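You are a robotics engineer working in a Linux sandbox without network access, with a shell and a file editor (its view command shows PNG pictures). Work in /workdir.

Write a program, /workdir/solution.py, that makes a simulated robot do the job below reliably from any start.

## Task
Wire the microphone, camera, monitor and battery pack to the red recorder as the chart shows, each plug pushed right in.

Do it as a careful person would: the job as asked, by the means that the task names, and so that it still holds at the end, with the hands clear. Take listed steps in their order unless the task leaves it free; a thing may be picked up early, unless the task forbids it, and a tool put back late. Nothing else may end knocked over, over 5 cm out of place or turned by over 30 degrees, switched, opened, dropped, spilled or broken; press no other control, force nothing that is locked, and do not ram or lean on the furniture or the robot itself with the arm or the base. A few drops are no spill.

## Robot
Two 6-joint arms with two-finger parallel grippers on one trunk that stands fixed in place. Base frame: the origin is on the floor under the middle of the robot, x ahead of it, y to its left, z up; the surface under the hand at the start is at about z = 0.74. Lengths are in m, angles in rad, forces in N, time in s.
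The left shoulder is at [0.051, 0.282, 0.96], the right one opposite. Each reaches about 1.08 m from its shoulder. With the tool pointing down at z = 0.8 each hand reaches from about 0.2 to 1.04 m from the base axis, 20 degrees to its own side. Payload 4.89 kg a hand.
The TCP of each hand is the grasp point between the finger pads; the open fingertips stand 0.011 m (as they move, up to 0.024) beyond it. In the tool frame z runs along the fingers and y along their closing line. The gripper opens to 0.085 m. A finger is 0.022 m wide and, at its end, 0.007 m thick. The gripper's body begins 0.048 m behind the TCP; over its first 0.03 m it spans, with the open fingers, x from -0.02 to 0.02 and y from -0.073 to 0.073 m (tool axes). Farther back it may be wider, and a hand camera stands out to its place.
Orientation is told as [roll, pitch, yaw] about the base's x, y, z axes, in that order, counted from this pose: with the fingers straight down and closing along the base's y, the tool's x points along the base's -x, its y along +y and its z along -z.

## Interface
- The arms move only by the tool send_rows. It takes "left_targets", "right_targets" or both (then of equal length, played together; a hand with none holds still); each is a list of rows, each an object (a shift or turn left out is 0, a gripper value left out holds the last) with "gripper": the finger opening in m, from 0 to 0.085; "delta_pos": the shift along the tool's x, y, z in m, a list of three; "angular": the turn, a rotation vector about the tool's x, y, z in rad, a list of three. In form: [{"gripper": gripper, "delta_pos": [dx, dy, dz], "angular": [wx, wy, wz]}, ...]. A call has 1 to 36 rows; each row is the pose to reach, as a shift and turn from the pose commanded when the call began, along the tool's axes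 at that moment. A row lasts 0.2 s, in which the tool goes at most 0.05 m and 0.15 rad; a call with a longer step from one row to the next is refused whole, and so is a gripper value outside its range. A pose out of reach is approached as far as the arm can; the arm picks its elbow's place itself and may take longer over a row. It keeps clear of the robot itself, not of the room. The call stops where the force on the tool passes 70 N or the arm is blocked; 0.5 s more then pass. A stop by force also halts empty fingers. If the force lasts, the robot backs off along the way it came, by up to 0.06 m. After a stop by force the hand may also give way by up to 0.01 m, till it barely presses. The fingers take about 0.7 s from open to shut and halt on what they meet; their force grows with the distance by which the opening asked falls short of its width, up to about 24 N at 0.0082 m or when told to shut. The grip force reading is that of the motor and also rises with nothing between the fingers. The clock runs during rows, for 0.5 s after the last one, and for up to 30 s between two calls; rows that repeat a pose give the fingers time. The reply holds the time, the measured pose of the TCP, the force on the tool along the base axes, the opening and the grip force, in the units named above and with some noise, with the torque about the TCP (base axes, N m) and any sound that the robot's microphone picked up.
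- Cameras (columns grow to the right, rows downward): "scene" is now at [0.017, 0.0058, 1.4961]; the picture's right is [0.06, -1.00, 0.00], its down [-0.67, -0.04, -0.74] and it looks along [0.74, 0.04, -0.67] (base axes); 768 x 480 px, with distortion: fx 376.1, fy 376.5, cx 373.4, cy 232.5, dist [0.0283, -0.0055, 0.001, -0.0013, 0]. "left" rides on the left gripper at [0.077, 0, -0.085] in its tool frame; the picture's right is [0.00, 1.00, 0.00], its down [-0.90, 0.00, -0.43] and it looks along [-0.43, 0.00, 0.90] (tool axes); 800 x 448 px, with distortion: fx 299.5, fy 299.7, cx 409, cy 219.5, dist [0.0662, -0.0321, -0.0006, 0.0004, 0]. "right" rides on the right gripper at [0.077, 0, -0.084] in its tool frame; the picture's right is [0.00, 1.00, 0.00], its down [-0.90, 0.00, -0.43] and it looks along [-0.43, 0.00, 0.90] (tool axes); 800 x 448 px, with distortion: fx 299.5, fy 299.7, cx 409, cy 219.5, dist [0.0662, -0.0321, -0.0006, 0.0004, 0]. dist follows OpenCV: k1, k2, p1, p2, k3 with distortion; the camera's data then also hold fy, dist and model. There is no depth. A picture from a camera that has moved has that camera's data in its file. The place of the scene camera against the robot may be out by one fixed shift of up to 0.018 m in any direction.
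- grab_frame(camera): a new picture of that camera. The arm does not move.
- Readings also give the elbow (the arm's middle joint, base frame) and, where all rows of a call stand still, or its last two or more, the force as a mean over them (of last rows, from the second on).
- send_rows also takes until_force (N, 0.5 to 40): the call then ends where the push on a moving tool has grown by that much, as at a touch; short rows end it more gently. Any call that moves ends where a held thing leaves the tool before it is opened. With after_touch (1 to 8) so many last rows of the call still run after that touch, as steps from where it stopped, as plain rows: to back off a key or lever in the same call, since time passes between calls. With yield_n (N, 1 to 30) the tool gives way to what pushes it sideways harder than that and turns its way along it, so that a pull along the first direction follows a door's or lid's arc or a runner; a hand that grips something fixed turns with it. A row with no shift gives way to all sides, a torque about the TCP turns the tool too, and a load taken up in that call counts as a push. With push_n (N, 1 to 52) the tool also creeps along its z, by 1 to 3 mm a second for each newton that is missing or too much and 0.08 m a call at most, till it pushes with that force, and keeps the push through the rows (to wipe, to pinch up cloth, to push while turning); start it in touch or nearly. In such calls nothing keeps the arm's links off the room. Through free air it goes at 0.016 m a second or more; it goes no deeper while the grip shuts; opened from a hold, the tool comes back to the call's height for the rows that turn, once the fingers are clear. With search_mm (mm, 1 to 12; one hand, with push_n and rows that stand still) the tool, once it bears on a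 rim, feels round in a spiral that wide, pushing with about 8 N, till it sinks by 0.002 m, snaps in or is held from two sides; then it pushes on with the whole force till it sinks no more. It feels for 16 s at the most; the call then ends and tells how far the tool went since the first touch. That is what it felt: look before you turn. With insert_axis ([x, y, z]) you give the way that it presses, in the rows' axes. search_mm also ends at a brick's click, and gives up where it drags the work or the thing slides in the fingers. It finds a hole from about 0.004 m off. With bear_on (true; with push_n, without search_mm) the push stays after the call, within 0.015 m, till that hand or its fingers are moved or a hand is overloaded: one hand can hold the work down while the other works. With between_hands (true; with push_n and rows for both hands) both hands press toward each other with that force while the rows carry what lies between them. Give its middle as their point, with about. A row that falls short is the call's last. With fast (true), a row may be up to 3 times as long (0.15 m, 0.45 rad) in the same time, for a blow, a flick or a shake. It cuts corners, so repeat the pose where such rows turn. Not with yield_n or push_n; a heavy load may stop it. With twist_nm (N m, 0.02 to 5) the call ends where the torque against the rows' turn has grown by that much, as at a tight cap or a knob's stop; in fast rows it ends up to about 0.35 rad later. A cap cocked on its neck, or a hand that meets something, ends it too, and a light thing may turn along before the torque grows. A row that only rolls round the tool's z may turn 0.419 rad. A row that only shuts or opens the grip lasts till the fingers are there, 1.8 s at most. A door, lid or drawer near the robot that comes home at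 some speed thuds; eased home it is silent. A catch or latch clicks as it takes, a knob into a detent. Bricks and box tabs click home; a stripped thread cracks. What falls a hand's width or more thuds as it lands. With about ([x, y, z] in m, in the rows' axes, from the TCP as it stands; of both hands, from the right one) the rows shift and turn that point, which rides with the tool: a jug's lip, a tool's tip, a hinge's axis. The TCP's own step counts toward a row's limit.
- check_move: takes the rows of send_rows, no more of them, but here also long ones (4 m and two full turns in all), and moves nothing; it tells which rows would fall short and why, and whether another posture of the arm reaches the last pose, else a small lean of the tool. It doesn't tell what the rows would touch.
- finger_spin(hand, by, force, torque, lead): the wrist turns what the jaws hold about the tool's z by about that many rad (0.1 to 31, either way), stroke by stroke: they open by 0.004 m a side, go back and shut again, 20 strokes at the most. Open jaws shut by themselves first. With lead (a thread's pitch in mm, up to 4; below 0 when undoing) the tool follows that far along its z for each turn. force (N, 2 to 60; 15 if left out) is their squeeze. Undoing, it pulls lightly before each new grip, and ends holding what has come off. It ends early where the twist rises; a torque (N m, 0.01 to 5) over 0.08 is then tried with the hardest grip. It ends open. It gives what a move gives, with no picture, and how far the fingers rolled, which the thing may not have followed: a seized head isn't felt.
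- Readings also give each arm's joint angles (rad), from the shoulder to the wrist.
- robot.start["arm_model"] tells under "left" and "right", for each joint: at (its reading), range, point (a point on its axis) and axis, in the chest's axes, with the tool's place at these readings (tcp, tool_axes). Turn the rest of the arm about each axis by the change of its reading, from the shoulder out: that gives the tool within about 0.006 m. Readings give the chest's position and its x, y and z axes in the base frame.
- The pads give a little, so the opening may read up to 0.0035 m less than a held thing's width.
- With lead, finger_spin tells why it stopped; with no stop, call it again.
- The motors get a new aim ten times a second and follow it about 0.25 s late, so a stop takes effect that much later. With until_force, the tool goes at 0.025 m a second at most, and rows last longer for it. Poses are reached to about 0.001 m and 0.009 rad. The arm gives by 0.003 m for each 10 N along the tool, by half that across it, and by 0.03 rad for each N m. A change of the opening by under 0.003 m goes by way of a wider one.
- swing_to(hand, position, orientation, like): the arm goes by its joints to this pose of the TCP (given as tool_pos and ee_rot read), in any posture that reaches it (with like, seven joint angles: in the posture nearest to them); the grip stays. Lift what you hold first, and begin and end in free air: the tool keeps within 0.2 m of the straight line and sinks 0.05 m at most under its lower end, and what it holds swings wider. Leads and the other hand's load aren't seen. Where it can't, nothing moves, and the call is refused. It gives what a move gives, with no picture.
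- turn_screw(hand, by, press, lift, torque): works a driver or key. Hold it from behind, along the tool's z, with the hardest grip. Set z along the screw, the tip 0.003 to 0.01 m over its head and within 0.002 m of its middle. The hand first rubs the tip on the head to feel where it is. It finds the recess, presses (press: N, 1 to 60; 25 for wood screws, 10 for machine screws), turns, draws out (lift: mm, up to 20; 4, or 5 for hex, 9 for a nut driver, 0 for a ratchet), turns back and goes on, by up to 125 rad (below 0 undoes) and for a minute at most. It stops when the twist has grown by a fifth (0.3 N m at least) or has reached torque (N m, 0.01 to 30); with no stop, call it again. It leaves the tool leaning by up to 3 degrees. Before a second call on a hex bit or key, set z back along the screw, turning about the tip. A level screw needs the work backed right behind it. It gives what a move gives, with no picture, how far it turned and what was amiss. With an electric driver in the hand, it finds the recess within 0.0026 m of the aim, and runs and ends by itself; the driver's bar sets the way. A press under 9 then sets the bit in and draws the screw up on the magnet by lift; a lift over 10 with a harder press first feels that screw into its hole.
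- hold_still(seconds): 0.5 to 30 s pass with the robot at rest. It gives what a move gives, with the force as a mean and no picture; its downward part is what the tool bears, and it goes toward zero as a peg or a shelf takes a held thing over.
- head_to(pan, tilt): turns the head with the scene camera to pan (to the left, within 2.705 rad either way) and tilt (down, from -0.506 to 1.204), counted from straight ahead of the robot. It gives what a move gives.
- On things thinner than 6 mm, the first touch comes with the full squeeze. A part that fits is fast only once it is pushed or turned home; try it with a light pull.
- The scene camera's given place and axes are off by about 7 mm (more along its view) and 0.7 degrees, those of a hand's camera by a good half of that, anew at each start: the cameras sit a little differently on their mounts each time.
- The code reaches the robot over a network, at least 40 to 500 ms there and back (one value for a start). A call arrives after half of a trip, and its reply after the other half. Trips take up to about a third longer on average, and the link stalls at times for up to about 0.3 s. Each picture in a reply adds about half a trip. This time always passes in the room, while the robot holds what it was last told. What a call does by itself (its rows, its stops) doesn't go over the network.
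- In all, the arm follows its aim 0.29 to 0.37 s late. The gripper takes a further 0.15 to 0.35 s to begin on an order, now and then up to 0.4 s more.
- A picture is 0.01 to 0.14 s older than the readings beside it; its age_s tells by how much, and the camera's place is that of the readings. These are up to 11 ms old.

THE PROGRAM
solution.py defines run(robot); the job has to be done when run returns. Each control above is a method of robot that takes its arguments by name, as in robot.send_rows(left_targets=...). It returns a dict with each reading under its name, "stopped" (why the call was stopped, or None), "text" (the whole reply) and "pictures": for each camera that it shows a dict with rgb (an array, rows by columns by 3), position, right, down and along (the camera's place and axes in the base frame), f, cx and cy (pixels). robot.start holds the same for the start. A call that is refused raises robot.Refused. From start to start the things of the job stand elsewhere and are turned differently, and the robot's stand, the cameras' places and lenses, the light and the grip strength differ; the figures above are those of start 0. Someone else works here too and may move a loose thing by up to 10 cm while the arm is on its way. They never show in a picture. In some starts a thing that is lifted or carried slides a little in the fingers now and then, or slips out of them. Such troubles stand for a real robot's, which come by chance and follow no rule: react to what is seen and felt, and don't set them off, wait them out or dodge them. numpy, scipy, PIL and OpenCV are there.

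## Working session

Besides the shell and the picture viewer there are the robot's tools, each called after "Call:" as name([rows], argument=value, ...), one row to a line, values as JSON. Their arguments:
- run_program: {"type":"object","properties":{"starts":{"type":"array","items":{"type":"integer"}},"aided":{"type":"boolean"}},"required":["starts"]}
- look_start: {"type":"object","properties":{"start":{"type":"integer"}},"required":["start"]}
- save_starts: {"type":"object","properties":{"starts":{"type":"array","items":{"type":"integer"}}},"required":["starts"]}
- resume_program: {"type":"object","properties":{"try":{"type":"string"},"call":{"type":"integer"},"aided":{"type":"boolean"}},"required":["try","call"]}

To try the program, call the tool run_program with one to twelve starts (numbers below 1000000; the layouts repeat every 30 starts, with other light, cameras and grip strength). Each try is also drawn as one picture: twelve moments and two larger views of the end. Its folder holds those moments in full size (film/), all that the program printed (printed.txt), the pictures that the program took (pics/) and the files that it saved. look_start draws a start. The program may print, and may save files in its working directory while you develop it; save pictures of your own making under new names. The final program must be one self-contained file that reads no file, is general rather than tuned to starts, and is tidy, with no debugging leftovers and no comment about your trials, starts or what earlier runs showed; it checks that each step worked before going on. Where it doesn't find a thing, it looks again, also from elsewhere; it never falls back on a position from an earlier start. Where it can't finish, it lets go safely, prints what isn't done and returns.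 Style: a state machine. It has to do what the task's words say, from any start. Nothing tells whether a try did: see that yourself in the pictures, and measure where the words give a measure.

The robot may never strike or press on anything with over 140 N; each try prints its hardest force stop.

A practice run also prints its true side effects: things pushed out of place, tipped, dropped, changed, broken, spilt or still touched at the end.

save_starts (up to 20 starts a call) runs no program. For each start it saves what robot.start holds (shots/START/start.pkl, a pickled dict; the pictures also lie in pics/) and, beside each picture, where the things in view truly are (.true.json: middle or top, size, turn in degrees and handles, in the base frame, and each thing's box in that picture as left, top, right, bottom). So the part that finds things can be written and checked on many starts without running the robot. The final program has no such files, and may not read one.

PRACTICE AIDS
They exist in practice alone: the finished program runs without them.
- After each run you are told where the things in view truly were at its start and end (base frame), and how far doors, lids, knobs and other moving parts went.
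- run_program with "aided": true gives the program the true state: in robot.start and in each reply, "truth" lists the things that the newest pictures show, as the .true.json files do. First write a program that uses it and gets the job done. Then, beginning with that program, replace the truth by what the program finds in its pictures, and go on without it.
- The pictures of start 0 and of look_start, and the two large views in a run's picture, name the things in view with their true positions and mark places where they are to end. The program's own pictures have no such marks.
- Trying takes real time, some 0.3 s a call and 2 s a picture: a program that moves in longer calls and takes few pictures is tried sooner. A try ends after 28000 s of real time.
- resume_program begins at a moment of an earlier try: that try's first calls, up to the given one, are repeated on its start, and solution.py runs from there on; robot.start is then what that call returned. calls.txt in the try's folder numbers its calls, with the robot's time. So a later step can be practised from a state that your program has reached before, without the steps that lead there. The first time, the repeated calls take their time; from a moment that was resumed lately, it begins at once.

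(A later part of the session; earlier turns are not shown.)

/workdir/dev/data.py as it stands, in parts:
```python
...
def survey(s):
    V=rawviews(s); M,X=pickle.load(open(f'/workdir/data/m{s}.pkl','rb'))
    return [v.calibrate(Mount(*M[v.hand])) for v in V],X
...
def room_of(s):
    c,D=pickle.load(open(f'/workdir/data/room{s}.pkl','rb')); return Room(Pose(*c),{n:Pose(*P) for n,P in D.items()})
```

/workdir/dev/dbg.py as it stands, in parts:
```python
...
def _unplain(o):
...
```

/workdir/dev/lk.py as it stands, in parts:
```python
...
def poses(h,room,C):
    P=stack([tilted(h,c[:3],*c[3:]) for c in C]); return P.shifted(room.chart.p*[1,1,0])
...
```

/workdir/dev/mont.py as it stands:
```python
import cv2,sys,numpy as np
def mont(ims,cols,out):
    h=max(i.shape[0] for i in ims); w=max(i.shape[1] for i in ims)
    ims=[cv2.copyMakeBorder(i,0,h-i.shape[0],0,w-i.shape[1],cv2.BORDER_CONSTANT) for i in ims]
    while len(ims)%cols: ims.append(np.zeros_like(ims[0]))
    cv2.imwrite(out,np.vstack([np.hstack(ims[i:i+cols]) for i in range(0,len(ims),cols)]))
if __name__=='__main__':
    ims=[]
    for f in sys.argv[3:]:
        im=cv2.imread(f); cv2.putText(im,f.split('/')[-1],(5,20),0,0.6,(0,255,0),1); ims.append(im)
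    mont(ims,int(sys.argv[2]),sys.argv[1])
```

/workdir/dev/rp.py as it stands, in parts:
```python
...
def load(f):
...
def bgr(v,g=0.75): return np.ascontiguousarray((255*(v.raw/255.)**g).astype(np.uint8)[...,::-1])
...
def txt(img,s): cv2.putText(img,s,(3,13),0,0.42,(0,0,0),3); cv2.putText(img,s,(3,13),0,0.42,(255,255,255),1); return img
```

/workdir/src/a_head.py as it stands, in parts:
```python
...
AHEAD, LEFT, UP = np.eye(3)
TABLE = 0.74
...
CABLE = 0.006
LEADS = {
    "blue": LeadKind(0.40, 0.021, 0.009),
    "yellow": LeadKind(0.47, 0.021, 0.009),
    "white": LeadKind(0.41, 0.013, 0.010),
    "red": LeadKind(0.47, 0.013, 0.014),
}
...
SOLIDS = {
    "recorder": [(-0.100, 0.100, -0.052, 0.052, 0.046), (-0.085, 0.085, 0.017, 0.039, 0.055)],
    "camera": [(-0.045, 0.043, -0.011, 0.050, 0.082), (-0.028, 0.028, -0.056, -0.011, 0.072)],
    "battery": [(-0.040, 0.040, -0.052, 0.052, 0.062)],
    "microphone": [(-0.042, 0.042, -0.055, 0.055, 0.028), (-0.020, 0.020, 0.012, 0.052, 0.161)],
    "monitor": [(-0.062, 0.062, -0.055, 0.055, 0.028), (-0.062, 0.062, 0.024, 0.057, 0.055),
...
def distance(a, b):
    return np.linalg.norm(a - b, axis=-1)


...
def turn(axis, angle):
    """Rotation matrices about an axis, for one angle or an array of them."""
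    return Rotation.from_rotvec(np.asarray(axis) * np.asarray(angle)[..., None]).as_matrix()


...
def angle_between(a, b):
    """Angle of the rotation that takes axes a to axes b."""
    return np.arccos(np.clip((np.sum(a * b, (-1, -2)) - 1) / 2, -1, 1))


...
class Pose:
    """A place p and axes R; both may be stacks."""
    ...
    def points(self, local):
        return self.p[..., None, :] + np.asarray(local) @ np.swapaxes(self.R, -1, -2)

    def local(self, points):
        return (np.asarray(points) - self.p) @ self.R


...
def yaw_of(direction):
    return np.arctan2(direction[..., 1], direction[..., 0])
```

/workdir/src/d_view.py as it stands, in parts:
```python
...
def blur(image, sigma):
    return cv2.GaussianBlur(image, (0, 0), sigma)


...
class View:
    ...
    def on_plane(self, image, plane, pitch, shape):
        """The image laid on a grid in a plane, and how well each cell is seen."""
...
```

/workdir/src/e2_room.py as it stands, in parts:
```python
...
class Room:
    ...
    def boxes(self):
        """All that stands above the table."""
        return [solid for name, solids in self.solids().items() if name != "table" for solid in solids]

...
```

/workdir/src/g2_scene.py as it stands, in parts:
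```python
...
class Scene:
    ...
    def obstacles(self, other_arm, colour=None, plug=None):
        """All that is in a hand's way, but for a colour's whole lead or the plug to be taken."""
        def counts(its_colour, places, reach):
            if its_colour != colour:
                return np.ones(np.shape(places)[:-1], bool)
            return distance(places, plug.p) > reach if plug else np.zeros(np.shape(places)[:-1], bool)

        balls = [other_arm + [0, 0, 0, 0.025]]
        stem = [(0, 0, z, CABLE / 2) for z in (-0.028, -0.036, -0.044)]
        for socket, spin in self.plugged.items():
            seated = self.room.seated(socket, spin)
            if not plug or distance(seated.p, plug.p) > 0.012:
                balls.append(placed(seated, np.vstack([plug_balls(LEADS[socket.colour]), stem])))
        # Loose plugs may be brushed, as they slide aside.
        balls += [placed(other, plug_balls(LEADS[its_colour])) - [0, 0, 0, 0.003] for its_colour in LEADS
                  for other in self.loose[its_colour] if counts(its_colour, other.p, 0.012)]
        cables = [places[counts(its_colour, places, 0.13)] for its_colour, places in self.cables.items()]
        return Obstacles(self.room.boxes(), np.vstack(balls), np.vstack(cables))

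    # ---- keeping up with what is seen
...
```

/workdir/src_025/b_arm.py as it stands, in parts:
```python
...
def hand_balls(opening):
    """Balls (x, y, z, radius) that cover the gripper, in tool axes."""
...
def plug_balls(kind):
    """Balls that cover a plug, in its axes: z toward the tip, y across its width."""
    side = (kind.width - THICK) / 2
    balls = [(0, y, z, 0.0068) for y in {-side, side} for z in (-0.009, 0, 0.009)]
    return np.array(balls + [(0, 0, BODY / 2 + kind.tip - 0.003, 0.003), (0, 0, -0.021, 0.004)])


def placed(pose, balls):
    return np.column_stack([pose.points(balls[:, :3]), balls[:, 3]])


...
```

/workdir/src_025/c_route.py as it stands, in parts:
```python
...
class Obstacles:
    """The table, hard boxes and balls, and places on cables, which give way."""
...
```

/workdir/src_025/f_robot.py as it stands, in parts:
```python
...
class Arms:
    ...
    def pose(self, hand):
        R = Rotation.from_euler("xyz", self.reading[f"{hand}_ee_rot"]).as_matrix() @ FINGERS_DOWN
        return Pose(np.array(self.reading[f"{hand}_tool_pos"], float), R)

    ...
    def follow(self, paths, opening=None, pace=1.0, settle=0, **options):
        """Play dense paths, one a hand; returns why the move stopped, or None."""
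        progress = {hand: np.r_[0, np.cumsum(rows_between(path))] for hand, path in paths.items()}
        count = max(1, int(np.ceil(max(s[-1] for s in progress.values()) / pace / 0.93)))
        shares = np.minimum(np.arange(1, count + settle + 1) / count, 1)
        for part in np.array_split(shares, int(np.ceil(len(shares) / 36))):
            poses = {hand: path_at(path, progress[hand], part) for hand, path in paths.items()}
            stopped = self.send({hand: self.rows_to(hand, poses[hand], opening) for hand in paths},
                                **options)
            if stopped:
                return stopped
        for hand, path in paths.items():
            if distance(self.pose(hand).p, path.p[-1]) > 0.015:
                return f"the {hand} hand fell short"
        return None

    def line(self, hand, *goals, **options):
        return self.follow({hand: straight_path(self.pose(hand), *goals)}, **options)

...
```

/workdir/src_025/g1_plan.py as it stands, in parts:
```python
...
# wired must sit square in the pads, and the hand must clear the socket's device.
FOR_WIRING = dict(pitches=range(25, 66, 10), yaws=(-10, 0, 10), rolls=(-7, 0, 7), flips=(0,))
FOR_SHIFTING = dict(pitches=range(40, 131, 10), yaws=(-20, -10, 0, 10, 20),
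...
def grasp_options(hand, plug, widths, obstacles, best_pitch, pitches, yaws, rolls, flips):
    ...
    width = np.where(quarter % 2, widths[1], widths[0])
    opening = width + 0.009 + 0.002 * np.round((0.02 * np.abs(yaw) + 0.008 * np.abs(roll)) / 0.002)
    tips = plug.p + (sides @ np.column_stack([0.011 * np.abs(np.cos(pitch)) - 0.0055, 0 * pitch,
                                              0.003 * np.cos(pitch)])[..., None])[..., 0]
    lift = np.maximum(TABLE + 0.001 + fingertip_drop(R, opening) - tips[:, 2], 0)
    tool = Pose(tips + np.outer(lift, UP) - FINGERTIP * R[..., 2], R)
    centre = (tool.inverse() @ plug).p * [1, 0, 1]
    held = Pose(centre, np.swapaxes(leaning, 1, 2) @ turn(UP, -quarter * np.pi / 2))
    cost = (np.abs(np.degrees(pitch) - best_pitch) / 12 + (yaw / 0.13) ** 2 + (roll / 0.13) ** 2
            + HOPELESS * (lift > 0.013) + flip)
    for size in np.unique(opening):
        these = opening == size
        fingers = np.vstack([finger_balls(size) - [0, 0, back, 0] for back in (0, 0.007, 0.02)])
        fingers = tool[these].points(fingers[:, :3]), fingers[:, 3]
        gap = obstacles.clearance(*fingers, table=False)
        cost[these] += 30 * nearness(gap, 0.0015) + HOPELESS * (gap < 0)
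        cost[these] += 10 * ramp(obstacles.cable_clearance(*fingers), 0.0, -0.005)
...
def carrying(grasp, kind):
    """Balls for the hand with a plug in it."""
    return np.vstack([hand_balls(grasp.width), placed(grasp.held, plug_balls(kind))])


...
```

```bash
cd /workdir; cat src/e2_room.py src/e3_leads.py
```

```text
# ------------------------------------------------------- the chart and the room

def find_chart(views, features, recorder):
    """The middle of the chart's foot, from the print on its leaning face."""
    offset = features - recorder.p
    x, y, z = features[(offset[:, 2] > 0.04) & (offset[:, 0] > 0.15)
                       & (np.abs(offset[:, 1]) < 0.26)].T
    if len(x) < 30:
        raise Trouble("the chart was not seen")
    foot = x - (z - TABLE) * np.tan(CHART_LEAN)
    middle, slope = least_squares(lambda c: c[0] + c[1] * y - foot, [np.median(foot), 0],
                                  loss="cauchy", f_scale=0.002).x
    chart = on_table(middle, 0, -np.pi / 2 - np.arctan(slope))
    # Its light edges give its place sideways.
    strip = chart_panel(chart) @ Pose(np.array([-0.4, 0.02, 0]), np.eye(3))
    steps, weights = 0, 1e-3
    for view in views:
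        laid, weight = view.on_plane(tint(view.rgb, "white") / 2, strip, 0.001, (800, 60))
        weight = np.minimum(weight[:, 6:], weight[:, :-6])
        steps += np.sum(weight * np.tanh(laid[:, 6:] - laid[:, :-6]), 0)
        weights += weight.sum(0)
    steps, width = steps / weights, round(1000 * CHART_WIDTH)
    edge = 0.001 * np.argmax(gaussian_filter(steps[:-width] - steps[width:], 2)) - 0.397
    return chart.shifted(chart.R[:, 0] * (edge + CHART_WIDTH / 2))


@dataclass
class Room:
    """Where the solid things stand."""
    chart: Pose
    devices: dict

    def solids(self):
        """Boxes by name; the walls and the neighbouring work are placed by the chart."""
        bench = on_table(*self.chart.p[:2], 0)
        boxes = {name: device_boxes(name, pose) for name, pose in self.devices.items()}
        boxes["plate"] = [box(self.devices["camera"], *CAMERA_PLATE)]
        boxes["chart"] = chart_boxes(self.chart)
        boxes["walls"] = [box(bench, (0.19, -1, -1), (1, 1, 1)), box(bench, (-1, -1, -1), (1, -0.565, 1))]
        boxes["neighbours"] = [box(bench, (-0.05, 0.46, 0), (1, 1, 0.27)),
                               box(bench, (-0.36, 0.46, 0), (1, 1, 0.04))]
        boxes["table"] = [box(bench, (-0.37, -1, -0.1), (1, 1, 0))]
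        return boxes

    def boxes(self):
        """All that stands above the table."""
        return [solid for name, solids in self.solids().items() if name != "table" for solid in solids]

    def mouth(self, socket):
        """The middle of a socket's opening, with the device's axes."""
        return self.devices[socket.device] @ Pose(
            np.array([socket.u, socket.v, FACE[socket.device]]), np.eye(3))

    def seated(self, socket, spin=0.0):
        """The pose of a plug that is pushed right into a socket, turned about its own axis."""
        mouth = self.mouth(socket)
        R = frame(-UP, mouth.R[:, 0]) @ turn(UP, spin)
        return Pose(np.broadcast_to(mouth.p + BODY / 2 * UP, R.shape[:-1]), R)


# ------------------------------------------------------------ finding the leads

# Things against which a lead of a colour cannot be told apart.
CAMOUFLAGE = {"red": ("recorder", "chart", "neighbours"), "blue": ("battery", "chart", "neighbours"),
              "yellow": ("chart", "neighbours"), "white": ("plate", "chart", "neighbours")}
VOXEL = 0.003
TINT_UNIT = 400   # tints are stored as whole numbers
PLUG_FIT = {"red": 0.47, "blue": 0.45, "yellow": 0.45, "white": 0.52}


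def ray_lengths(origin, rays, solids):
    """How far each ray goes before it meets one of the boxes."""
    lengths = np.full(rays.shape[:-1], 9.0)
    for pose, half in solids:
        start, inverse = pose.local(origin), 1 / (rays @ pose.R + 1e-9)
        middle, spread = -start * inverse, half * np.abs(inverse)
        enter, leave = (middle - spread).max(-1), (middle + spread).min(-1)
        lengths = np.where((enter < leave) & (enter > 0), np.minimum(lengths, enter), lengths)
    return lengths


def surround(rgb, view, rays):
    """The white tint that is left where all light things as narrow as a plug are taken away."""
    depth = (view.camera.p[2] - TABLE) / np.maximum(-rays[..., 2], 0.1) * (rays @ view.camera.R[:, 2])
    width = cv2.resize(np.float32(0.02 * view.K[0, 0] / np.maximum(depth, 0.05)), view.size)
    brightest = blur(np.maximum.reduce(cv2.split(rgb)), 1.0)
    brightest = around = cv2.morphologyEx(brightest, cv2.MORPH_CLOSE, np.ones((7, 7)))
    for least, size in ((0, 13), (13, 19), (19, 27), (27, 39), (39, 55)):
        opened = cv2.morphologyEx(brightest, cv2.MORPH_OPEN, np.ones((size, size)))
        around = np.where(width > least, opened, around)
    return tint(cv2.merge([around] * 3), "white")


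class Sight:
    """What one view tells about the leads, given where the solid things stand."""

    def __init__(self, view, room):
        def enlarged(image):
            return cv2.resize(cv2.erode(np.float32(image), np.ones((2, 2))), view.size,
                              interpolation=cv2.INTER_NEAREST)

        self.view, rgb, rays = view, view.rgb, view.rays(4)
        lengths = {name: ray_lengths(view.camera.p, rays, solids)
                   for name, solids in room.solids().items()}
        free = np.minimum.reduce(list(lengths.values()))
        self.depth = enlarged(free * (rays @ view.camera.R[:, 2]) + 0.01) * view.clear
        self.tints, votes = {}, []
        for colour in LEADS:
            backdrop = np.minimum.reduce([lengths[name] for name in CAMOUFLAGE[colour]])
            plain = view.clear * enlarged((backdrop > free) | (free == 9))
            share = tint(rgb, colour)
            self.tints[colour] = np.int16(TINT_UNIT * np.maximum(share, 0))
            if colour == "white":
                share -= surround(rgb, view, rays)
            votes.append(np.uint8(plain * (1 + 20 * ramp(share, 0.3, 1.1))))
        # One layer a colour: 0 where the view cannot tell, else from 1 (no) to 21 (yes).
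        self.votes = cv2.merge(votes)

    def sample(self, colour, points):
        """A colour's tint at points in space, and whether the view can tell it there."""
        pixels, depth = self.view.project(points)
        pixels = np.float32(pixels).reshape(-1, points.shape[-2], 2)
        values = cv2.remap(self.tints[colour], pixels, None, cv2.INTER_LINEAR) / TINT_UNIT
        votes = cv2.remap(self.votes, pixels, None, cv2.INTER_NEAREST)[..., list(LEADS).index(colour)]
        free = cv2.remap(self.depth, pixels, None, cv2.INTER_NEAREST) * (votes > 0)
        return values.reshape(depth.shape), (depth > 0.03) & (depth < free.reshape(depth.shape))


def find_cables(sights, room):
    """For each colour, the places (x, y, z, agreement) where the views agree on a lead."""
    corner, shape, places = room.chart.p + [-0.47, -0.54, 0.002], (200, 335), []
    for layer in range(85):
        plane = Pose(corner + layer * VOXEL * UP, np.eye(3))
        votes, voters = np.zeros((2, *shape[::-1], len(LEADS)), np.uint8)
        for sight in sights:
            homography = sight.view.homography(plane, VOXEL)
            vote, _ = lay(sight.votes, homography, shape, cv2.INTER_NEAREST)
            free, depth = lay(sight.depth, homography, shape, cv2.INTER_NEAREST)
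            vote = cv2.copyTo(vote, np.uint8((depth > 0.03) & (depth < free)))
            votes += vote
            voters += vote > 0
        agreement = (votes - voters) / np.float32(20) / np.maximum(voters, 3)
        j, i, colour = np.nonzero(agreement > 0.5)
        places.append(np.column_stack([plane.p + VOXEL * np.column_stack([i, j, 0 * i]),
                                       agreement[j, i, colour], colour]))
    places = np.concatenate(places)
    places = places[Obstacles(room.boxes()).clearance(places[:, None, :3], 0, table=False) > 0.002]
    return {colour: places[places[:, 4] == k, :4] for k, colour in enumerate(LEADS)}


def run_lengths(places):
    """For each place, how far the unbroken run of places stretches that it belongs to."""
    cells, cell_of = np.unique(np.round(places[:, :3] / 0.006), axis=0, return_inverse=True)
    tree = cKDTree(cells)
    count, run_of = connected_components(tree.sparse_distance_matrix(tree, 2.1))
    lengths = [0.006 * np.linalg.norm(np.ptp(cells[run_of == run], axis=0)) for run in range(count)]
    return np.array(lengths)[run_of[cell_of]]


def outline(kind, plugs, eye):
    """Points on the outlines of plugs as seen from an eye, outward directions, and lengths."""
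    view = unit((plugs.inverse() @ Pose(eye, np.eye(3))).p)[:, None, :]
    rounding = 0.004
    body = np.array([THICK / 2 - rounding, kind.width / 2 - rounding, BODY / 2])
    steps = {0: (-1, 1), 1: (-1, 0, 1) if kind.flat else (-1, 1), 2: (-0.84, -0.42, 0, 0.42, 0.84)}
    edges = [(axis, side, step, 1) for axis in range(3) for side in (-1, 1) for step in steps[axis]]
    edges += [(2, side, step, 0) for side in (-1, 1) for step in (-1.25, -1.55, -1.85)]
    axis, side, step, on_body = np.array(edges).T[..., None]
    along = np.eye(3)[np.int32(axis[:, 0])]
    normal = side * np.cross(view, along)
    share = np.linalg.norm(normal, axis=-1, keepdims=True) + 1e-9
    normal = normal / share
    points = along * step * body + (1 - along) * np.tanh(30 * normal) * body * on_body
    points += normal * [1, 1, 0] * np.where(on_body, rounding, 0.003)
    turned = np.swapaxes(plugs.R, 1, 2)
    return plugs.p[:, None] + points @ turned, normal @ turned, share[..., 0]


def outline_fit(sights, colour, plugs, reach):
    """How well the plugs' outlines show in the views (0 to 1), and in how many views."""
    total = weights = views = 0
    for sight in sights:
        points, normals, lengths = outline(LEADS[colour], plugs, sight.view.camera.p)
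        inner, inner_seen = sight.sample(colour, points - reach * normals)
        outer, outer_seen = sight.sample(colour, points + reach * normals)
        seen = lengths * inner_seen * outer_seen / lengths.sum(1, keepdims=True)
        nearness = 1 / np.linalg.norm(plugs.p - sight.view.camera.p, axis=1)
        total = total + nearness * np.sum(seen * np.tanh(inner - outer), 1)
        weights = weights + nearness * (0.7 * seen.sum(1) + 0.3 * (seen.sum(1) > 0))
        views = views + seen.sum(1)
    return total / (weights + 1), views


def lowest_point(kind, plugs):
    return plugs.p[..., 2] - np.abs(plugs.R[..., 2, :]) @ [THICK / 2, kind.width / 2, BODY / 2]


def improve(score, poses, spread, sizes):
    """The best pose near the given ones, by drawing ever closer round the best so far.

    The spread is in the poses' own axes: three shifts and three turns.
    """
    rng = np.random.default_rng(0)
    for size in sizes:
        best = poses[np.argsort(-score(poses, size))[:8]]
        steps = size * np.array(spread) * rng.standard_normal((160, 6)) * (rng.random((160, 6)) < 0.6)
        steps = Pose(steps[:, :3], Rotation.from_rotvec(steps[:, 3:]).as_matrix())
        poses = stack([best, best[np.arange(160) % len(best.p)] @ steps])
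    return poses[np.argmax(score(poses, size))]


def settle_plug(sights, colour, place):
    """Fit a loose plug near a place to the views; it most likely lies flat on the table."""
    kind = LEADS[colour]

    def score(plugs, size):
        height = lowest_point(kind, plugs) - TABLE
        tilt = np.hypot(plugs.R[:, 2, 2], plugs.R[:, 2, 1] * plugs.R[:, 2, 0])
        doubt = np.tanh(tilt / 0.15) + np.tanh(np.maximum(height, 0) / 0.003)
        return (outline_fit(sights, colour, plugs, 0.0012 + 0.002 * size)[0]
                - (0.08 if colour == "white" else 0.03) * doubt + 30 * np.minimum(height, 0))

    yaw, pitch, roll, slide = combinations(np.radians(range(0, 360, 15)), (-1, -0.5, 0, 0.5, 1),
                                           (0, np.pi / 2)[:1 + kind.flat], (-0.003, 0.003))
    R = turn(UP, yaw) @ turn(LEFT, pitch) @ frame(AHEAD, UP) @ turn(UP, roll)
    raised = Pose(place + slide[:, None] * R[..., 2], R)
    lying = raised[pitch == 0]
    lying = lying.shifted(np.outer(TABLE - lowest_point(kind, lying), UP))
    spread = (0.003, 0.003, 0.003, 0.15, 0.15, 0.3 * kind.flat)
    rough = improve(score, stack([raised, lying]), spread, (1, 0.8, 0.6, 0.5))
    slide, flip = combinations(np.arange(-0.012, 0.0121, 0.002), (0, np.pi))
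    either_way = rough @ Pose(np.outer(slide, UP), turn(AHEAD, flip))
    plug = improve(score, either_way, spread, np.geomspace(0.6, 0.1, 9))
    height = lowest_point(kind, plug) - TABLE
    return plug.shifted(-height * UP) if height < 0.0035 else plug


def find_plugs(sights, colour, places, wanted):
    """The loose plugs of a lead: where it is thickest, and the views show a plug's outline."""
    tree, found = cKDTree(places[:, :3]), []
    # A plug most likely lies low; a white patch with no cable to it may be anything.
    doubt = 0.08 * ramp(places[:, 2] - TABLE, 0.02, 0.07)
    if colour == "white":
        doubt = 2 * doubt + 0.15 * ramp(-run_lengths(places), -0.11, -0.05)
    bulk = np.array([np.sum(places[near, 3] ** 3)
                     for near in tree.query_ball_point(places[:, :3], 0.0095)])
    bulk = bulk * (1 - 3 * doubt) * (places[:, 2] < TABLE + 0.13)
    for _ in range(6 * wanted + 2):
        if sum(margin > 0.1 for margin, _ in found) >= wanted or bulk.max(initial=0) < 5:
            break
        place, its_doubt = places[np.argmax(bulk), :3], doubt[np.argmax(bulk)]
        near = [sight for sight in sights if sight.sample(colour, place[None])[1][0]]
        plug = settle_plug(near, colour, place)
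        (fit,), (count,) = outline_fit(near, colour, stack([plug]), 0.0018)
        margin = fit - PLUG_FIT[colour] - its_doubt - 0.05 * max(2.5 - count, 0)
        rivals = [other for other in found if np.linalg.norm(other[1].p - plug.p) < 0.013]
        if margin > max((other[0] for other in rivals), default=0):
            found = [other for other in found if not any(other is rival for rival in rivals)]
            found.append((margin, plug))
        if margin > 0.1:
            bulk[tree.query_ball_point(plug.p, 0.022)] = 0
        bulk[tree.query_ball_point(place, 0.016)] = 0
    return [plug for _, plug in sorted(found, key=lambda other: -other[0])[:wanted]]


def confirm_plug(sight, colour, plug):
    """A plug's pose, corrected by a close view, or None if it is not there."""
    sideways, best = unit(np.cross(UP, plug.R[:, 2]) + 1e-6 * LEFT), plug
    for size in (1, 0.5, 0.2):
        shift, slide, yaw = size * combinations(*(np.linspace(-x, x, 7) for x in (0.005, 0.006, 0.12)))
        plugs = Pose(best.p + np.outer(shift, sideways) + np.outer(slide, plug.R[:, 2]),
                     turn(UP, yaw) @ best.R)
        fits = outline_fit([sight], colour, plugs, 0.001 + 0.002 * size)[0]
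        best = plugs[np.argmax(fits - 20 * np.abs(plug.local(plugs.p)[:, 2]))]
    (fit,), (seen,) = outline_fit([sight], colour, stack([best]), 0.0018)
    if seen < 0.7:
        return plug
    return best if fit > 0.45 else None


def trace_cable(places, plug):
    """Poses along the cable behind a plug, with z toward the plug."""
    line = list(plug.points([(0, 0, -0.015), (0, 0, -0.03)]))
    for _ in range(6):
        near = places[distance(places, line[-1] + 0.016 * unit(line[-1] - line[-2])) < 0.011]
        if not len(near):
            break
        x, y, z = near.mean(0)
        line.append(np.array([x, y, z if z > TABLE + 0.01 else TABLE + CABLE / 2]))
    return [Pose(here, frame(before - after, UP)) for before, here, after in zip(line[1:], line[2:], line[3:])]
```

```bash
cd /workdir; cat dev/lib.py dev/sn.py dev/pl4.py dev/data.py; cat dev/fake.py; cat src/e1_devices.py | tail -45; ls data | head -80 | tr '\n' ' '
```

```text
import glob
for _f in sorted(glob.glob('/workdir/src/[a-y]*_*.py')): exec(compile(open(_f).read(),_f,'exec'))
import pickle,time
np.set_printoptions(precision=3,suppress=True,linewidth=160)
# offline: snag detection on the surveys
exec(open('dev/lib.py').read()); exec(open('dev/data.py').read())
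_src=open('/workdir/dev/dbg.py').read(); _ALL=[s for p in WIRING.values() for s in p]; exec(_src[_src.index('def _plain'):_src.index('class _Robot')])
for s in map(int,sys.argv[1:]):
    t0=time.process_time(); V,X=survey(s); sc=Scene(room_of(s)); S=[Sight(v,sc.room) for v in V]; sc.update(S,0)
    sn=[*device_snags(sc),*chart_snags(sc,S)]
    pickle.dump(_plain([sc,sn]),open(f'data/snag{s}.pkl','wb'))
    print(s,sc.all_seen(),[(x.colour,x.thing,x.hand,bool(x.far_plug)) for x in sn],f'{time.process_time()-t0:.0f}s',flush=True)
exec(open('dev/lib.py').read()); exec(open('dev/rp.py').read())
cv2.setNumThreads(1)
OPT=dict(old=dict(FOR_WIRING),yaw=dict(FOR_WIRING,yaws=range(-30,31,10)),roll=dict(FOR_WIRING,yaws=range(-30,31,10),rolls=range(-12,13,6)),
  all=dict(pitches=range(25,96,10),yaws=range(-30,31,10),rolls=range(-12,13,6),flips=(0,1)))
for s in map(int,sys.argv[1:]):
    sc=_unplain(pickle.load(open(f'data/scene{s}.pkl','rb'))[0])
    for c in LEADS: sc.drop_strays(c)
    for so,p in sc.tasks():
        out=[]
        for k,o in OPT.items():
            FOR_WIRING=o; m=cheapest(sc.plan_wiring(p,so))
            if m:
                g=m.grasp; y=m.plug.R.T@g.tool.R[:,1]
                out.append(f'{m.hand[0]} {g.cost:2.0f}/{m.cost:2.0f} p{np.degrees(np.arccos(g.held.R[2,2])):.0f} y{np.degrees(np.arcsin(y[2])):+3.0f} r{np.degrees(g.roll):+3.0f} f{int(g.tool.R[:,0]@p.R[:,2]<0)}')
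            else: out.append('-'.ljust(24))
            if k=='old' and m and m.cost<15: break
        if len(out)>1: print(f'{s:2}',so.colour[0],so.device[:3],' | '.join(out),p.p[:2].round(2),flush=True)
        sc.plugged[so]=m.spin if m else 0.; rest=[q for q in sc.loose[so.colour] if q is not p]; sc.guess_lead(Move('left',so.colour,p,None,0,so)); sc.loose[so.colour]=rest
# after lib.py: survey views of a layout
import glob,sys; sys.path.insert(0,'/workdir/dev')
from mont import mont
TRUTH=pickle.load(open('/workdir/data/truth.pkl','rb')); exec(open('/workdir/dev/xbase.py').read())
class _R: pass
def mkview(f,hand):
    r,l=pickle.load(open(f,'rb')); ro=_R(); ro.start=l; A=Arms(ro); balls=[]
    for h in HANDS:
        c,rad,_=arm_balls(h,stack([A.pose(h)]),hand_balls(A.opening(h)) if h!=hand else np.zeros((0,4))); balls.append(np.column_stack([c[0],rad]))
    return View(hand,r['pictures'][hand],A.pose(hand),A.opening(hand),np.concatenate(balls))
def rawviews(s):
    d=glob.glob(f'/workdir/runs/01[123]_start{s+30}')[0]
    return [mkview(f'{d}/{h[0].upper()}{i}.pkl',h) for h in HANDS for i in range(6)]
def survey(s):
    V=rawviews(s); M,X=pickle.load(open(f'/workdir/data/m{s}.pkl','rb'))
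    return [v.calibrate(Mount(*M[v.hand])) for v in V],X
def bgr(v,g=0.75): return np.ascontiguousarray((255*(v.raw/255.)**g).astype(np.uint8)[...,::-1])
def room_of(s):
    c,D=pickle.load(open(f'/workdir/data/room{s}.pkl','rb')); return Room(Pose(*c),{n:Pose(*P) for n,P in D.items()})
# smoke test: kinematic fake robot, vision stubbed by the surveyed scene
import sys,os,copy,traceback
exec(open('dev/lib.py').read()); exec(open('dev/dbg.py').read())
class Fake:
    class Refused(Exception): pass
    def __init__(s,n,fail):
        s.start=pickle.load(open(f'/workdir/shots/{n}/start.pkl','rb')); s.cur={k:v for k,v in s.start.items() if k!='pictures'}; s.t=0; s.fail=fail; s.rng=np.random.default_rng(n)
        s.scene,s.snags=_unplain(pickle.load(open(f'/workdir/data/snag{n}.pkl','rb'))); s.loose={c:list(v) for c,v in s.scene.loose.items()}; s.held={}; s.moved=set()
    def send_rows(s,**kw):
        c=dict(s.cur,stopped=None,heard=None); J=_J[0]
        for h in HANDS:
            rows=kw.get(h+'_targets')
            if not rows: continue
            n=len(rows); assert n<=36
            R=Rotation.from_euler('xyz',c[h+'_ee_rot']).as_matrix()@FINGERS_DOWN; p=np.array(c[h+'_tool_pos']); lp=np.zeros(3); lr=Rotation.identity(); g=None
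            for r in rows:
                dp=np.array(r.get('delta_pos',[0,0,0])); dr=Rotation.from_rotvec(r.get('angular',[0,0,0]))
                assert np.linalg.norm(dp-lp)<=0.05 and (lr.inv()*dr).magnitude()<=0.15,(dp,lp,(lr.inv()*dr).magnitude())
                s.t+=max(0.2,np.linalg.norm(dp-lp)/0.025 if 'until_force' in kw else 0); lp,lr=dp,dr
                if 'gripper' in r: g=r['gripper']; assert 0<=g<=0.085
            T=Pose(p+R@lp,R@lr.as_matrix())
            if 'until_force' in kw and J.snag and J.move and h!=J.move.hand and h not in s.held and c[h+'_gripper_width']<0.001 and kw['until_force']==6: c['stopped']='touch'
            if g is not None:
                if g==0 and h not in s.held and c[h+'_gripper_width']>0.001:
                    near=[(distance(q.p,T.p+FINGERTIP*T.R[:,2]),col,i) for col in LEADS for i,q in enumerate(s.loose[col])]
                    if near and min(near)[0]<0.12 and h in J.held:
                        _,col,i=min(x for x in near if x[1]==J.held[h].colour); s.held[h]=(col,T.inverse()@s.loose[col].pop(i),J.held[h].grasp.width); s.moved.add(col)
                if g>0 and h in s.held and g>s.held[h][2]:
                    col,P,_=s.held.pop(h); P=T@P
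                    if not s.__dict__.pop('snapped',0): s.loose[col].append(Pose(np.r_[P.p[:2],TABLE+THICK/2],frame(level(P.R[:,2]),UP)))
                c[h+'_gripper_width']=max(g,s.held[h][2]-0.0005 if h in s.held else 0)
            if 'search_mm' in kw:
                s.t+=8
                if s.rng.random()>s.fail: c['heard']='snap'; s.snapped=1
            c[h+'_tool_pos']=list(T.p); c[h+'_ee_rot']=list(Rotation.from_matrix(T.R@FINGERS_DOWN.T).as_euler('xyz'))
        s.t+=0.9; c['clock']=s.t; s.cur=c; return c
def _survey(self):
    self.tour(SURVEY); F=self.arms.robot.r
    if not self.scene: self.scene=F.scene
    self.read_leads([]); return self.choose
def _read(self,views):
    F=self.arms.robot.r; sc=self.scene
    for c in LEADS:
        sc.loose[c]=list(F.loose[c])
    self.snags=[x for x in F.snags if x.colour not in F.moved]
    for x in self.snags:
        E=ends_of(sc.loose[x.colour]); x.plug=E[x.hand]
        if x.far_plug: x.far_plug=E[OTHER[x.hand]]
Job.survey=_survey; _survey.__name__='survey'; _wrap('survey'); Job.read_leads=_read; Job.view=lambda s,h: None
Sight=lambda *a: None; confirm_plug=lambda s,c,p: p; locate=lambda v,n,p,r: p; find_device=lambda v,n,p,r:(p,1.0); _truth=lambda *a: []
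fail=float(os.environ.get('FAIL',0))
for n in map(int,sys.argv[1:]):
    os.makedirs(f'/tmp/f{n}',exist_ok=True); os.chdir(f'/tmp/f{n}'); os.system('rm -f *.pkl'); _T0=time.time(); _N[0]=0; t=time.process_time(); r=Fake(n,fail); print('---',n,flush=True)
    try: run(r)
    except Exception: traceback.print_exc()
    print('sim',round(r.t),'cpu',round(time.process_time()-t),flush=True)
    total, weights = 0, 1e-3
    for view in views:
        laid, weight = view.on_plane(view.rgb, plane, pitch, shape)
        weight = cv2.erode(weight, np.ones((int(0.004 / pitch) * 2 + 1,) * 2))
        if weight.any():
            paint = (ramp(tint(laid, PAINT[name]), 0.3, 1.2) if name in PAINT
                     else ramp(-laid[..., 1], -110, -70))
            features = np.float32([*face_features(cv2.split(np.log(laid + 8)), pitch), paint])
            total, weights = total + weight * features, weights + weight
    if not np.ndim(total):
        return guess, 0.0
    seen, drawing, scores = fft.rfft2(total / weights), face_drawing(name, pitch, cells), []
    for angle in turns:
        pattern = fft.rfft2(face_pattern(drawing, angle, pitch), shape[::-1])
        match = fft.irfft2(np.sum(seen * pattern.conj(), 0), shape[::-1])
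        scores.append(match[:2 * steps[1] + 1, :2 * steps[0] + 1])
    k, j, i = peak(np.array(scores))
    step = Pose(np.r_[pitch * ([i, j] - steps), 0], turn(UP, np.interp(k, range(len(turns)), turns)))
    return guess @ step, float(np.max(scores))


def peak(scores):
    """Where an array is highest, to a fraction of a cell."""
    best = np.array(np.unravel_index(np.argmax(scores), scores.shape))
    place = best.astype(float)
    for axis, step in enumerate(np.eye(scores.ndim, dtype=int)):
        if 0 < best[axis] < scores.shape[axis] - 1:
            a, b, c = (scores[tuple(best + k * step)] for k in (-1, 0, 1))
            place[axis] += (c - a) / (2 * (2 * b - a - c) + 1e-12)
    return place


def find_device(views, name, guess, reach):
    """Search coarsely within a reach (u, v) of a guess, then settle the pose finely."""
    pose, _ = match_device(views, name, guess, reach, np.linspace(-0.9, 0.9, 37), 0.002)
    return match_device(views, name, pose, (0.005, 0.005), np.linspace(-0.06, 0.06, 9), 0.0006)


def locate(views, name, guess, reach):
    pose, fit = find_device(views, name, guess, reach)
    if fit < DEVICE_FIT:
        raise Trouble(f"the {name} was not found")
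    return pose


bench_a0.pkl bench_a1.pkl bench_b0.pkl bench_b1.pkl cal0.pkl cal1.pkl cal10.pkl cal11.pkl cal12.pkl cal13.pkl cal14.pkl cal15.pkl cal16.pkl cal17.pkl cal18.pkl cal19.pkl cal2.pkl cal20.pkl cal21.pkl cal22.pkl cal23.pkl cal24.pkl cal25.pkl cal26.pkl cal27.pkl cal28.pkl cal29.pkl cal3.pkl cal4.pkl cal5.pkl cal6.pkl cal7.pkl cal8.pkl cal9.pkl charts.pkl m0.pkl m1.pkl m10.pkl m11.pkl m12.pkl m13.pkl m14.pkl m15.pkl m16.pkl m17.pkl m18.pkl m19.pkl m2.pkl m20.pkl m21.pkl m22.pkl m23.pkl m24.pkl m25.pkl m26.pkl m27.pkl m28.pkl m29.pkl m3.pkl m4.pkl m5.pkl m6.pkl m7.pkl m8.pkl m9.pkl mean.pkl room0.pkl room1.pkl room10.pkl room11.pkl room12.pkl room13.pkl room14.pkl room15.pkl room16.pkl room17.pkl room18.pkl room19.pkl room2.pkl room20.pkl 
```

```bash
cd /workdir; (python3 dev/sn.py $(seq 0 14) > /tmp/sn_a.txt 2>&1 &) ; (python3 dev/sn.py $(seq 15 29) > /tmp/sn_b.txt 2>&1 &); sleep 200; cat /tmp/sn_a.txt /tmp/sn_b.txt; cat dev/tv.py
```

```text
0 True [] 9s
1 True [] 8s
2 True [('red', 'chart', 'right', False)] 8s
3 True [] 7s
4 True [] 7s
5 True [] 10s
6 True [('blue', 'recorder', 'right', False), ('red', 'chart', 'left', True)] 11s
7 True [] 9s
8 True [('blue', 'battery', 'right', False)] 8s
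9 True [('red', 'chart', 'left', True)] 11s
10 True [] 10s
11 True [('red', 'chart', 'left', True)] 12s
12 True [('red', 'chart', 'left', False)] 10s
13 True [('red', 'chart', 'right', False)] 11s
14 True [('red', 'chart', 'right', False)] 11s
15 True [] 9s
16 True [('red', 'chart', 'right', False)] 9s
17 True [('red', 'chart', 'left', True)] 8s
18 True [] 7s
19 True [('red', 'chart', 'left', True)] 7s
20 True [] 11s
21 True [('red', 'chart', 'left', True)] 8s
22 True [] 8s
23 True [('red', 'chart', 'left', True)] 8s
24 True [('red', 'chart', 'left', False)] 9s
25 True [('red', 'chart', 'right', False)] 9s
26 True [('red', 'chart', 'left', True)] 13s
27 True [('red', 'chart', 'right', False)] 12s
28 True [] 10s
29 True [('blue', 'recorder', 'right', False), ('red', 'chart', 'right', False)] 11s
# top views of saved states: python3 dev/tv.py RUN:START:N ...
exec(open('dev/lib.py').read()); exec(open('dev/rp.py').read())
ims=[]
for arg in sys.argv[1:]:
    r,s,*ns=arg.split(':')
    for n in ns:
        f=glob.glob(f'runs/{int(r):03d}_start{s}/{int(n):03d}_*.pkl')[0]; b,a,V=load(f); sc=a['scene']; room=sc.room; k=0.0014
        c=room.chart.p; plane=Pose(np.array([c[0]+0.06,c[1]+0.45,TABLE+0.004]),np.array([[0,-1,0],[-1,0,0],[0,0,-1.]]).T); shape=(int(0.9/k),int(0.48/k))
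        plane=Pose(np.array([c[0]-0.42,c[1]+0.45,TABLE+0.004]),turn(UP,-np.pi/2))
        best=np.zeros(shape[::-1]); out=np.zeros((*shape[::-1],3),np.uint8)
        for v in V:
            laid,w=v.on_plane(bgr(v),plane,k,shape); w=cv2.blur(w,(15,15))*(w>0); out[w>best]=laid[w>best]; best=np.maximum(best,w)
        out=np.ascontiguousarray(out[::-1])
        px=lambda p:(int(plane.local(p)[0]/k),shape[1]-int(plane.local(p)[1]/k))
        for col,B in dict(red=(0,0,255),blue=(255,80,0),yellow=(0,255,255),white=(255,255,255)).items():
            for p in sc.loose.get(col,[]): cv2.arrowedLine(out,px(p.p-0.015*p.R[:,2]),px(p.p+0.03*p.R[:,2]),(0,255,0),1,tipLength=.2)
        ims.append(txt(out,f'{s} {f.split("/")[-1][:-4]}'))
mont(ims,2,'view/a.png')
```

```bash
cd /workdir; python3 - <<'EOF'
import re
def sub(path, old, new, count=1):
    s=open(path).read()
    assert s.count(old)>=1, (path, old)
    assert count!=1 or s.count(old)==1, (path, old, s.count(old))
    open(path,'w').write(s.replace(old,new))
open('/workdir/dev/ed.py','w').write('''def sub(path, old, new, count=1):
    path='/workdir/src/'+path if '/' not in path else path
    s=open(path).read()
    assert s.count(old)>=1, (path, old)
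    assert count!=1 or s.count(old)==1, (path, old, s.count(old))
    open(path,'w').write(s.replace(old,new))
''')
sub('src/f_robot.py','''            if stopped:
                return stopped
        for hand, path in paths.items():
            if distance(self.pose(hand).p, path.p[-1]) > 0.015:
                return f"the {hand} hand fell short"
        return None
''','''            if stopped:
                return stopped
            for hand in paths:
                here, goal = self.pose(hand), poses[hand][-1]
                if distance(here.p, goal.p) > 0.015 or angle_between(here.R, goal.R) > 0.1:
                    return f"the {hand} hand fell short"
        return None
''')
sub('src/g1_plan.py','''FOR_WIRING = dict(pitches=range(25, 66, 10), yaws=(-10, 0, 10), rolls=(-7, 0, 7), flips=(0,))''',
'''FOR_WIRING = dict(pitches=range(25, 96, 10), yaws=range(-20, 21, 10), rolls=range(-12, 13, 6), flips=(0, 1))''')
sub('src/g1_plan.py','(yaw / 0.13) ** 2','(yaw / 0.16) ** 2')
sub('src/g1_plan.py','''    """Balls for the hand with a plug in it."""
    return np.vstack([hand_balls(grasp.width), placed(grasp.held, plug_balls(kind))])''','''    """Balls for the hand with a plug in it; one that is held by its cable dangles and gives way."""
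    plug = [placed(grasp.held, plug_balls(kind))] if grasp.width > CABLE else []
    return np.vstack([hand_balls(grasp.width), *plug])''')
sub('src/g2_scene.py','''        cables = [places[counts(its_colour, places, 0.13)] for its_colour, places in self.cables.items()]
        return Obstacles(self.room.boxes(), np.vstack(balls), np.vstack(cables))
''','''        cables = np.vstack([places[counts(its_colour, places, 0.13)]
                            for its_colour, places in self.cables.items()])
        for end in itertools.chain(*map(self.ends, LEADS)):
            cables = cables[distance(cables, end) > 0.022]
        return Obstacles(self.room.boxes(), np.vstack(balls), cables)
''')
EOF
python3 - <<'EOF'
exec(open('/workdir/dev/lib.py').read())
import os; os.chdir('/workdir')
exec(open('dev/rp.py').read())
for s in (6,29,8,9,13):
    sc,sn=_unplain(pickle.load(open(f'data/snag{s}.pkl','rb')))
    ch=sc.room.chart
    print(s,'chart',ch.p,{n:(p.p[:2].round(3).tolist(),round(np.degrees(yaw_of(p.R[:,0])))) for n,p in sc.room.devices.items()})
    for c in LEADS: print('   ',c,[ch.local(p.p)[:2].round(3).tolist() for p in sc.loose[c]])
EOF
```

```text
6 chart [ 0.942 -0.109  0.74 ] {'recorder': ([0.697, -0.118], -88), 'camera': ([0.671, 0.191], -101), 'battery': ([0.714, -0.426], -84), 'microphone': ([0.829, 0.243], -92), 'monitor': ([0.865, -0.496], -90)}
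    blue [[-0.223, -0.157], [0.211, -0.259]]
    yellow [[-0.251, -0.048], [0.265, -0.056]]
    white [[-0.262, -0.094], [0.194, -0.084]]
    red [[0.252, 0.009], [-0.26, 0.005]]
29 chart [ 0.946 -0.037  0.74 ] {'recorder': ([0.721, -0.007], -77), 'camera': ([0.67, 0.236], -84), 'battery': ([0.731, -0.27], -93), 'microphone': ([0.832, 0.378], -98), 'monitor': ([0.864, -0.382], -94)}
    blue [[0.141, -0.213], [-0.303, -0.186]]
    yellow [[-0.279, -0.057], [0.235, -0.056]]
    white [[0.213, -0.101], [-0.241, -0.1]]
    red [[-0.208, -0.031], [0.3, 0.046]]
8 chart [ 1.046 -0.065  0.74 ] {'recorder': ([0.802, -0.096], -75), 'camera': ([0.767, 0.131], -85), 'battery': ([0.813, -0.28], -78), 'microphone': ([0.844, 0.271], -107), 'monitor': ([0.839, -0.518], -98)}
    blue [[-0.11, -0.125], [0.324, -0.222]]
    yellow [[0.141, -0.054], [-0.372, -0.07]]
    white [[0.267, -0.13], [-0.188, -0.106]]
    red [[-0.211, -0.043], [0.303, -0.09]]
9 chart [ 0.935 -0.005  0.74 ] {'recorder': ([0.727, -0.023], -96), 'camera': ([0.679, 0.236], -112), 'battery': ([0.682, -0.198], -98), 'microphone': ([0.864, 0.352], -103), 'monitor': ([0.876, -0.387], -81)}
    blue [[0.183, -0.118], [-0.261, -0.112]]
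    yellow [[-0.247, -0.045], [0.267, -0.047]]
    white [[0.227, -0.081], [-0.227, -0.079]]
    red [[-0.256, 0.007], [0.259, 0.038]]
13 chart [ 1.044 -0.015  0.74 ] {'recorder': ([0.787, -0.047], -81), 'camera': ([0.76, 0.209], -90), 'battery': ([0.795, -0.27], -108), 'microphone': ([0.864, 0.361], -71), 'monitor': ([0.844, -0.467], -86)}
    blue [[0.217, -0.147], [-0.224, -0.194]]
    yellow [[0.258, -0.055], [-0.257, -0.055]]
    white [[-0.275, -0.103], [0.18, -0.09]]
    red [[-0.258, -0.006], [0.255, 0.011]]
```

```bash
cd /workdir; cat > dev/tv0.py <<'EOF'
# top views of the survey of layouts
exec(open('dev/lib.py').read()); exec(open('dev/data.py').read()); exec(open('dev/rp.py').read())
ims=[]
for s in map(int,sys.argv[1:]):
    V,X=survey(s); room=room_of(s); k=0.0014; c=room.chart.p; shape=(int(0.9/k),int(0.48/k))
    plane=Pose(np.array([c[0]-0.42,c[1]+0.45,TABLE+0.004]),turn(UP,-np.pi/2))
    best=np.zeros(shape[::-1]); out=np.zeros((*shape[::-1],3),np.uint8)
    for v in V:
        laid,w=v.on_plane(bgr(v),plane,k,shape); w=cv2.blur(w,(15,15))*(w>0); out[w>best]=laid[w>best]; best=np.maximum(best,w)
    out=np.ascontiguousarray(out[::-1])
    px=lambda p:(int(plane.local(p)[0]/k),shape[1]-int(plane.local(p)[1]/k))
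    for n,P in room.devices.items():
        u0,u1,v0,v1,_=SOLIDS[n][0]; cv2.polylines(out,[np.array([px(q) for q in P.points([(u0,v0,0),(u1,v0,0),(u1,v1,0),(u0,v1,0)])])],True,(0,255,0),1)
    cv2.line(out,*[px(q) for q in room.chart.points([(-.21,0,0),(.21,0,0)])],(0,255,0),1)
    ims.append(txt(out,f'{s}'))
mont(ims,2,'view/a.png')
EOF
python3 dev/tv0.py 6 29 8 9 13 7
```

```text
(no output)
```

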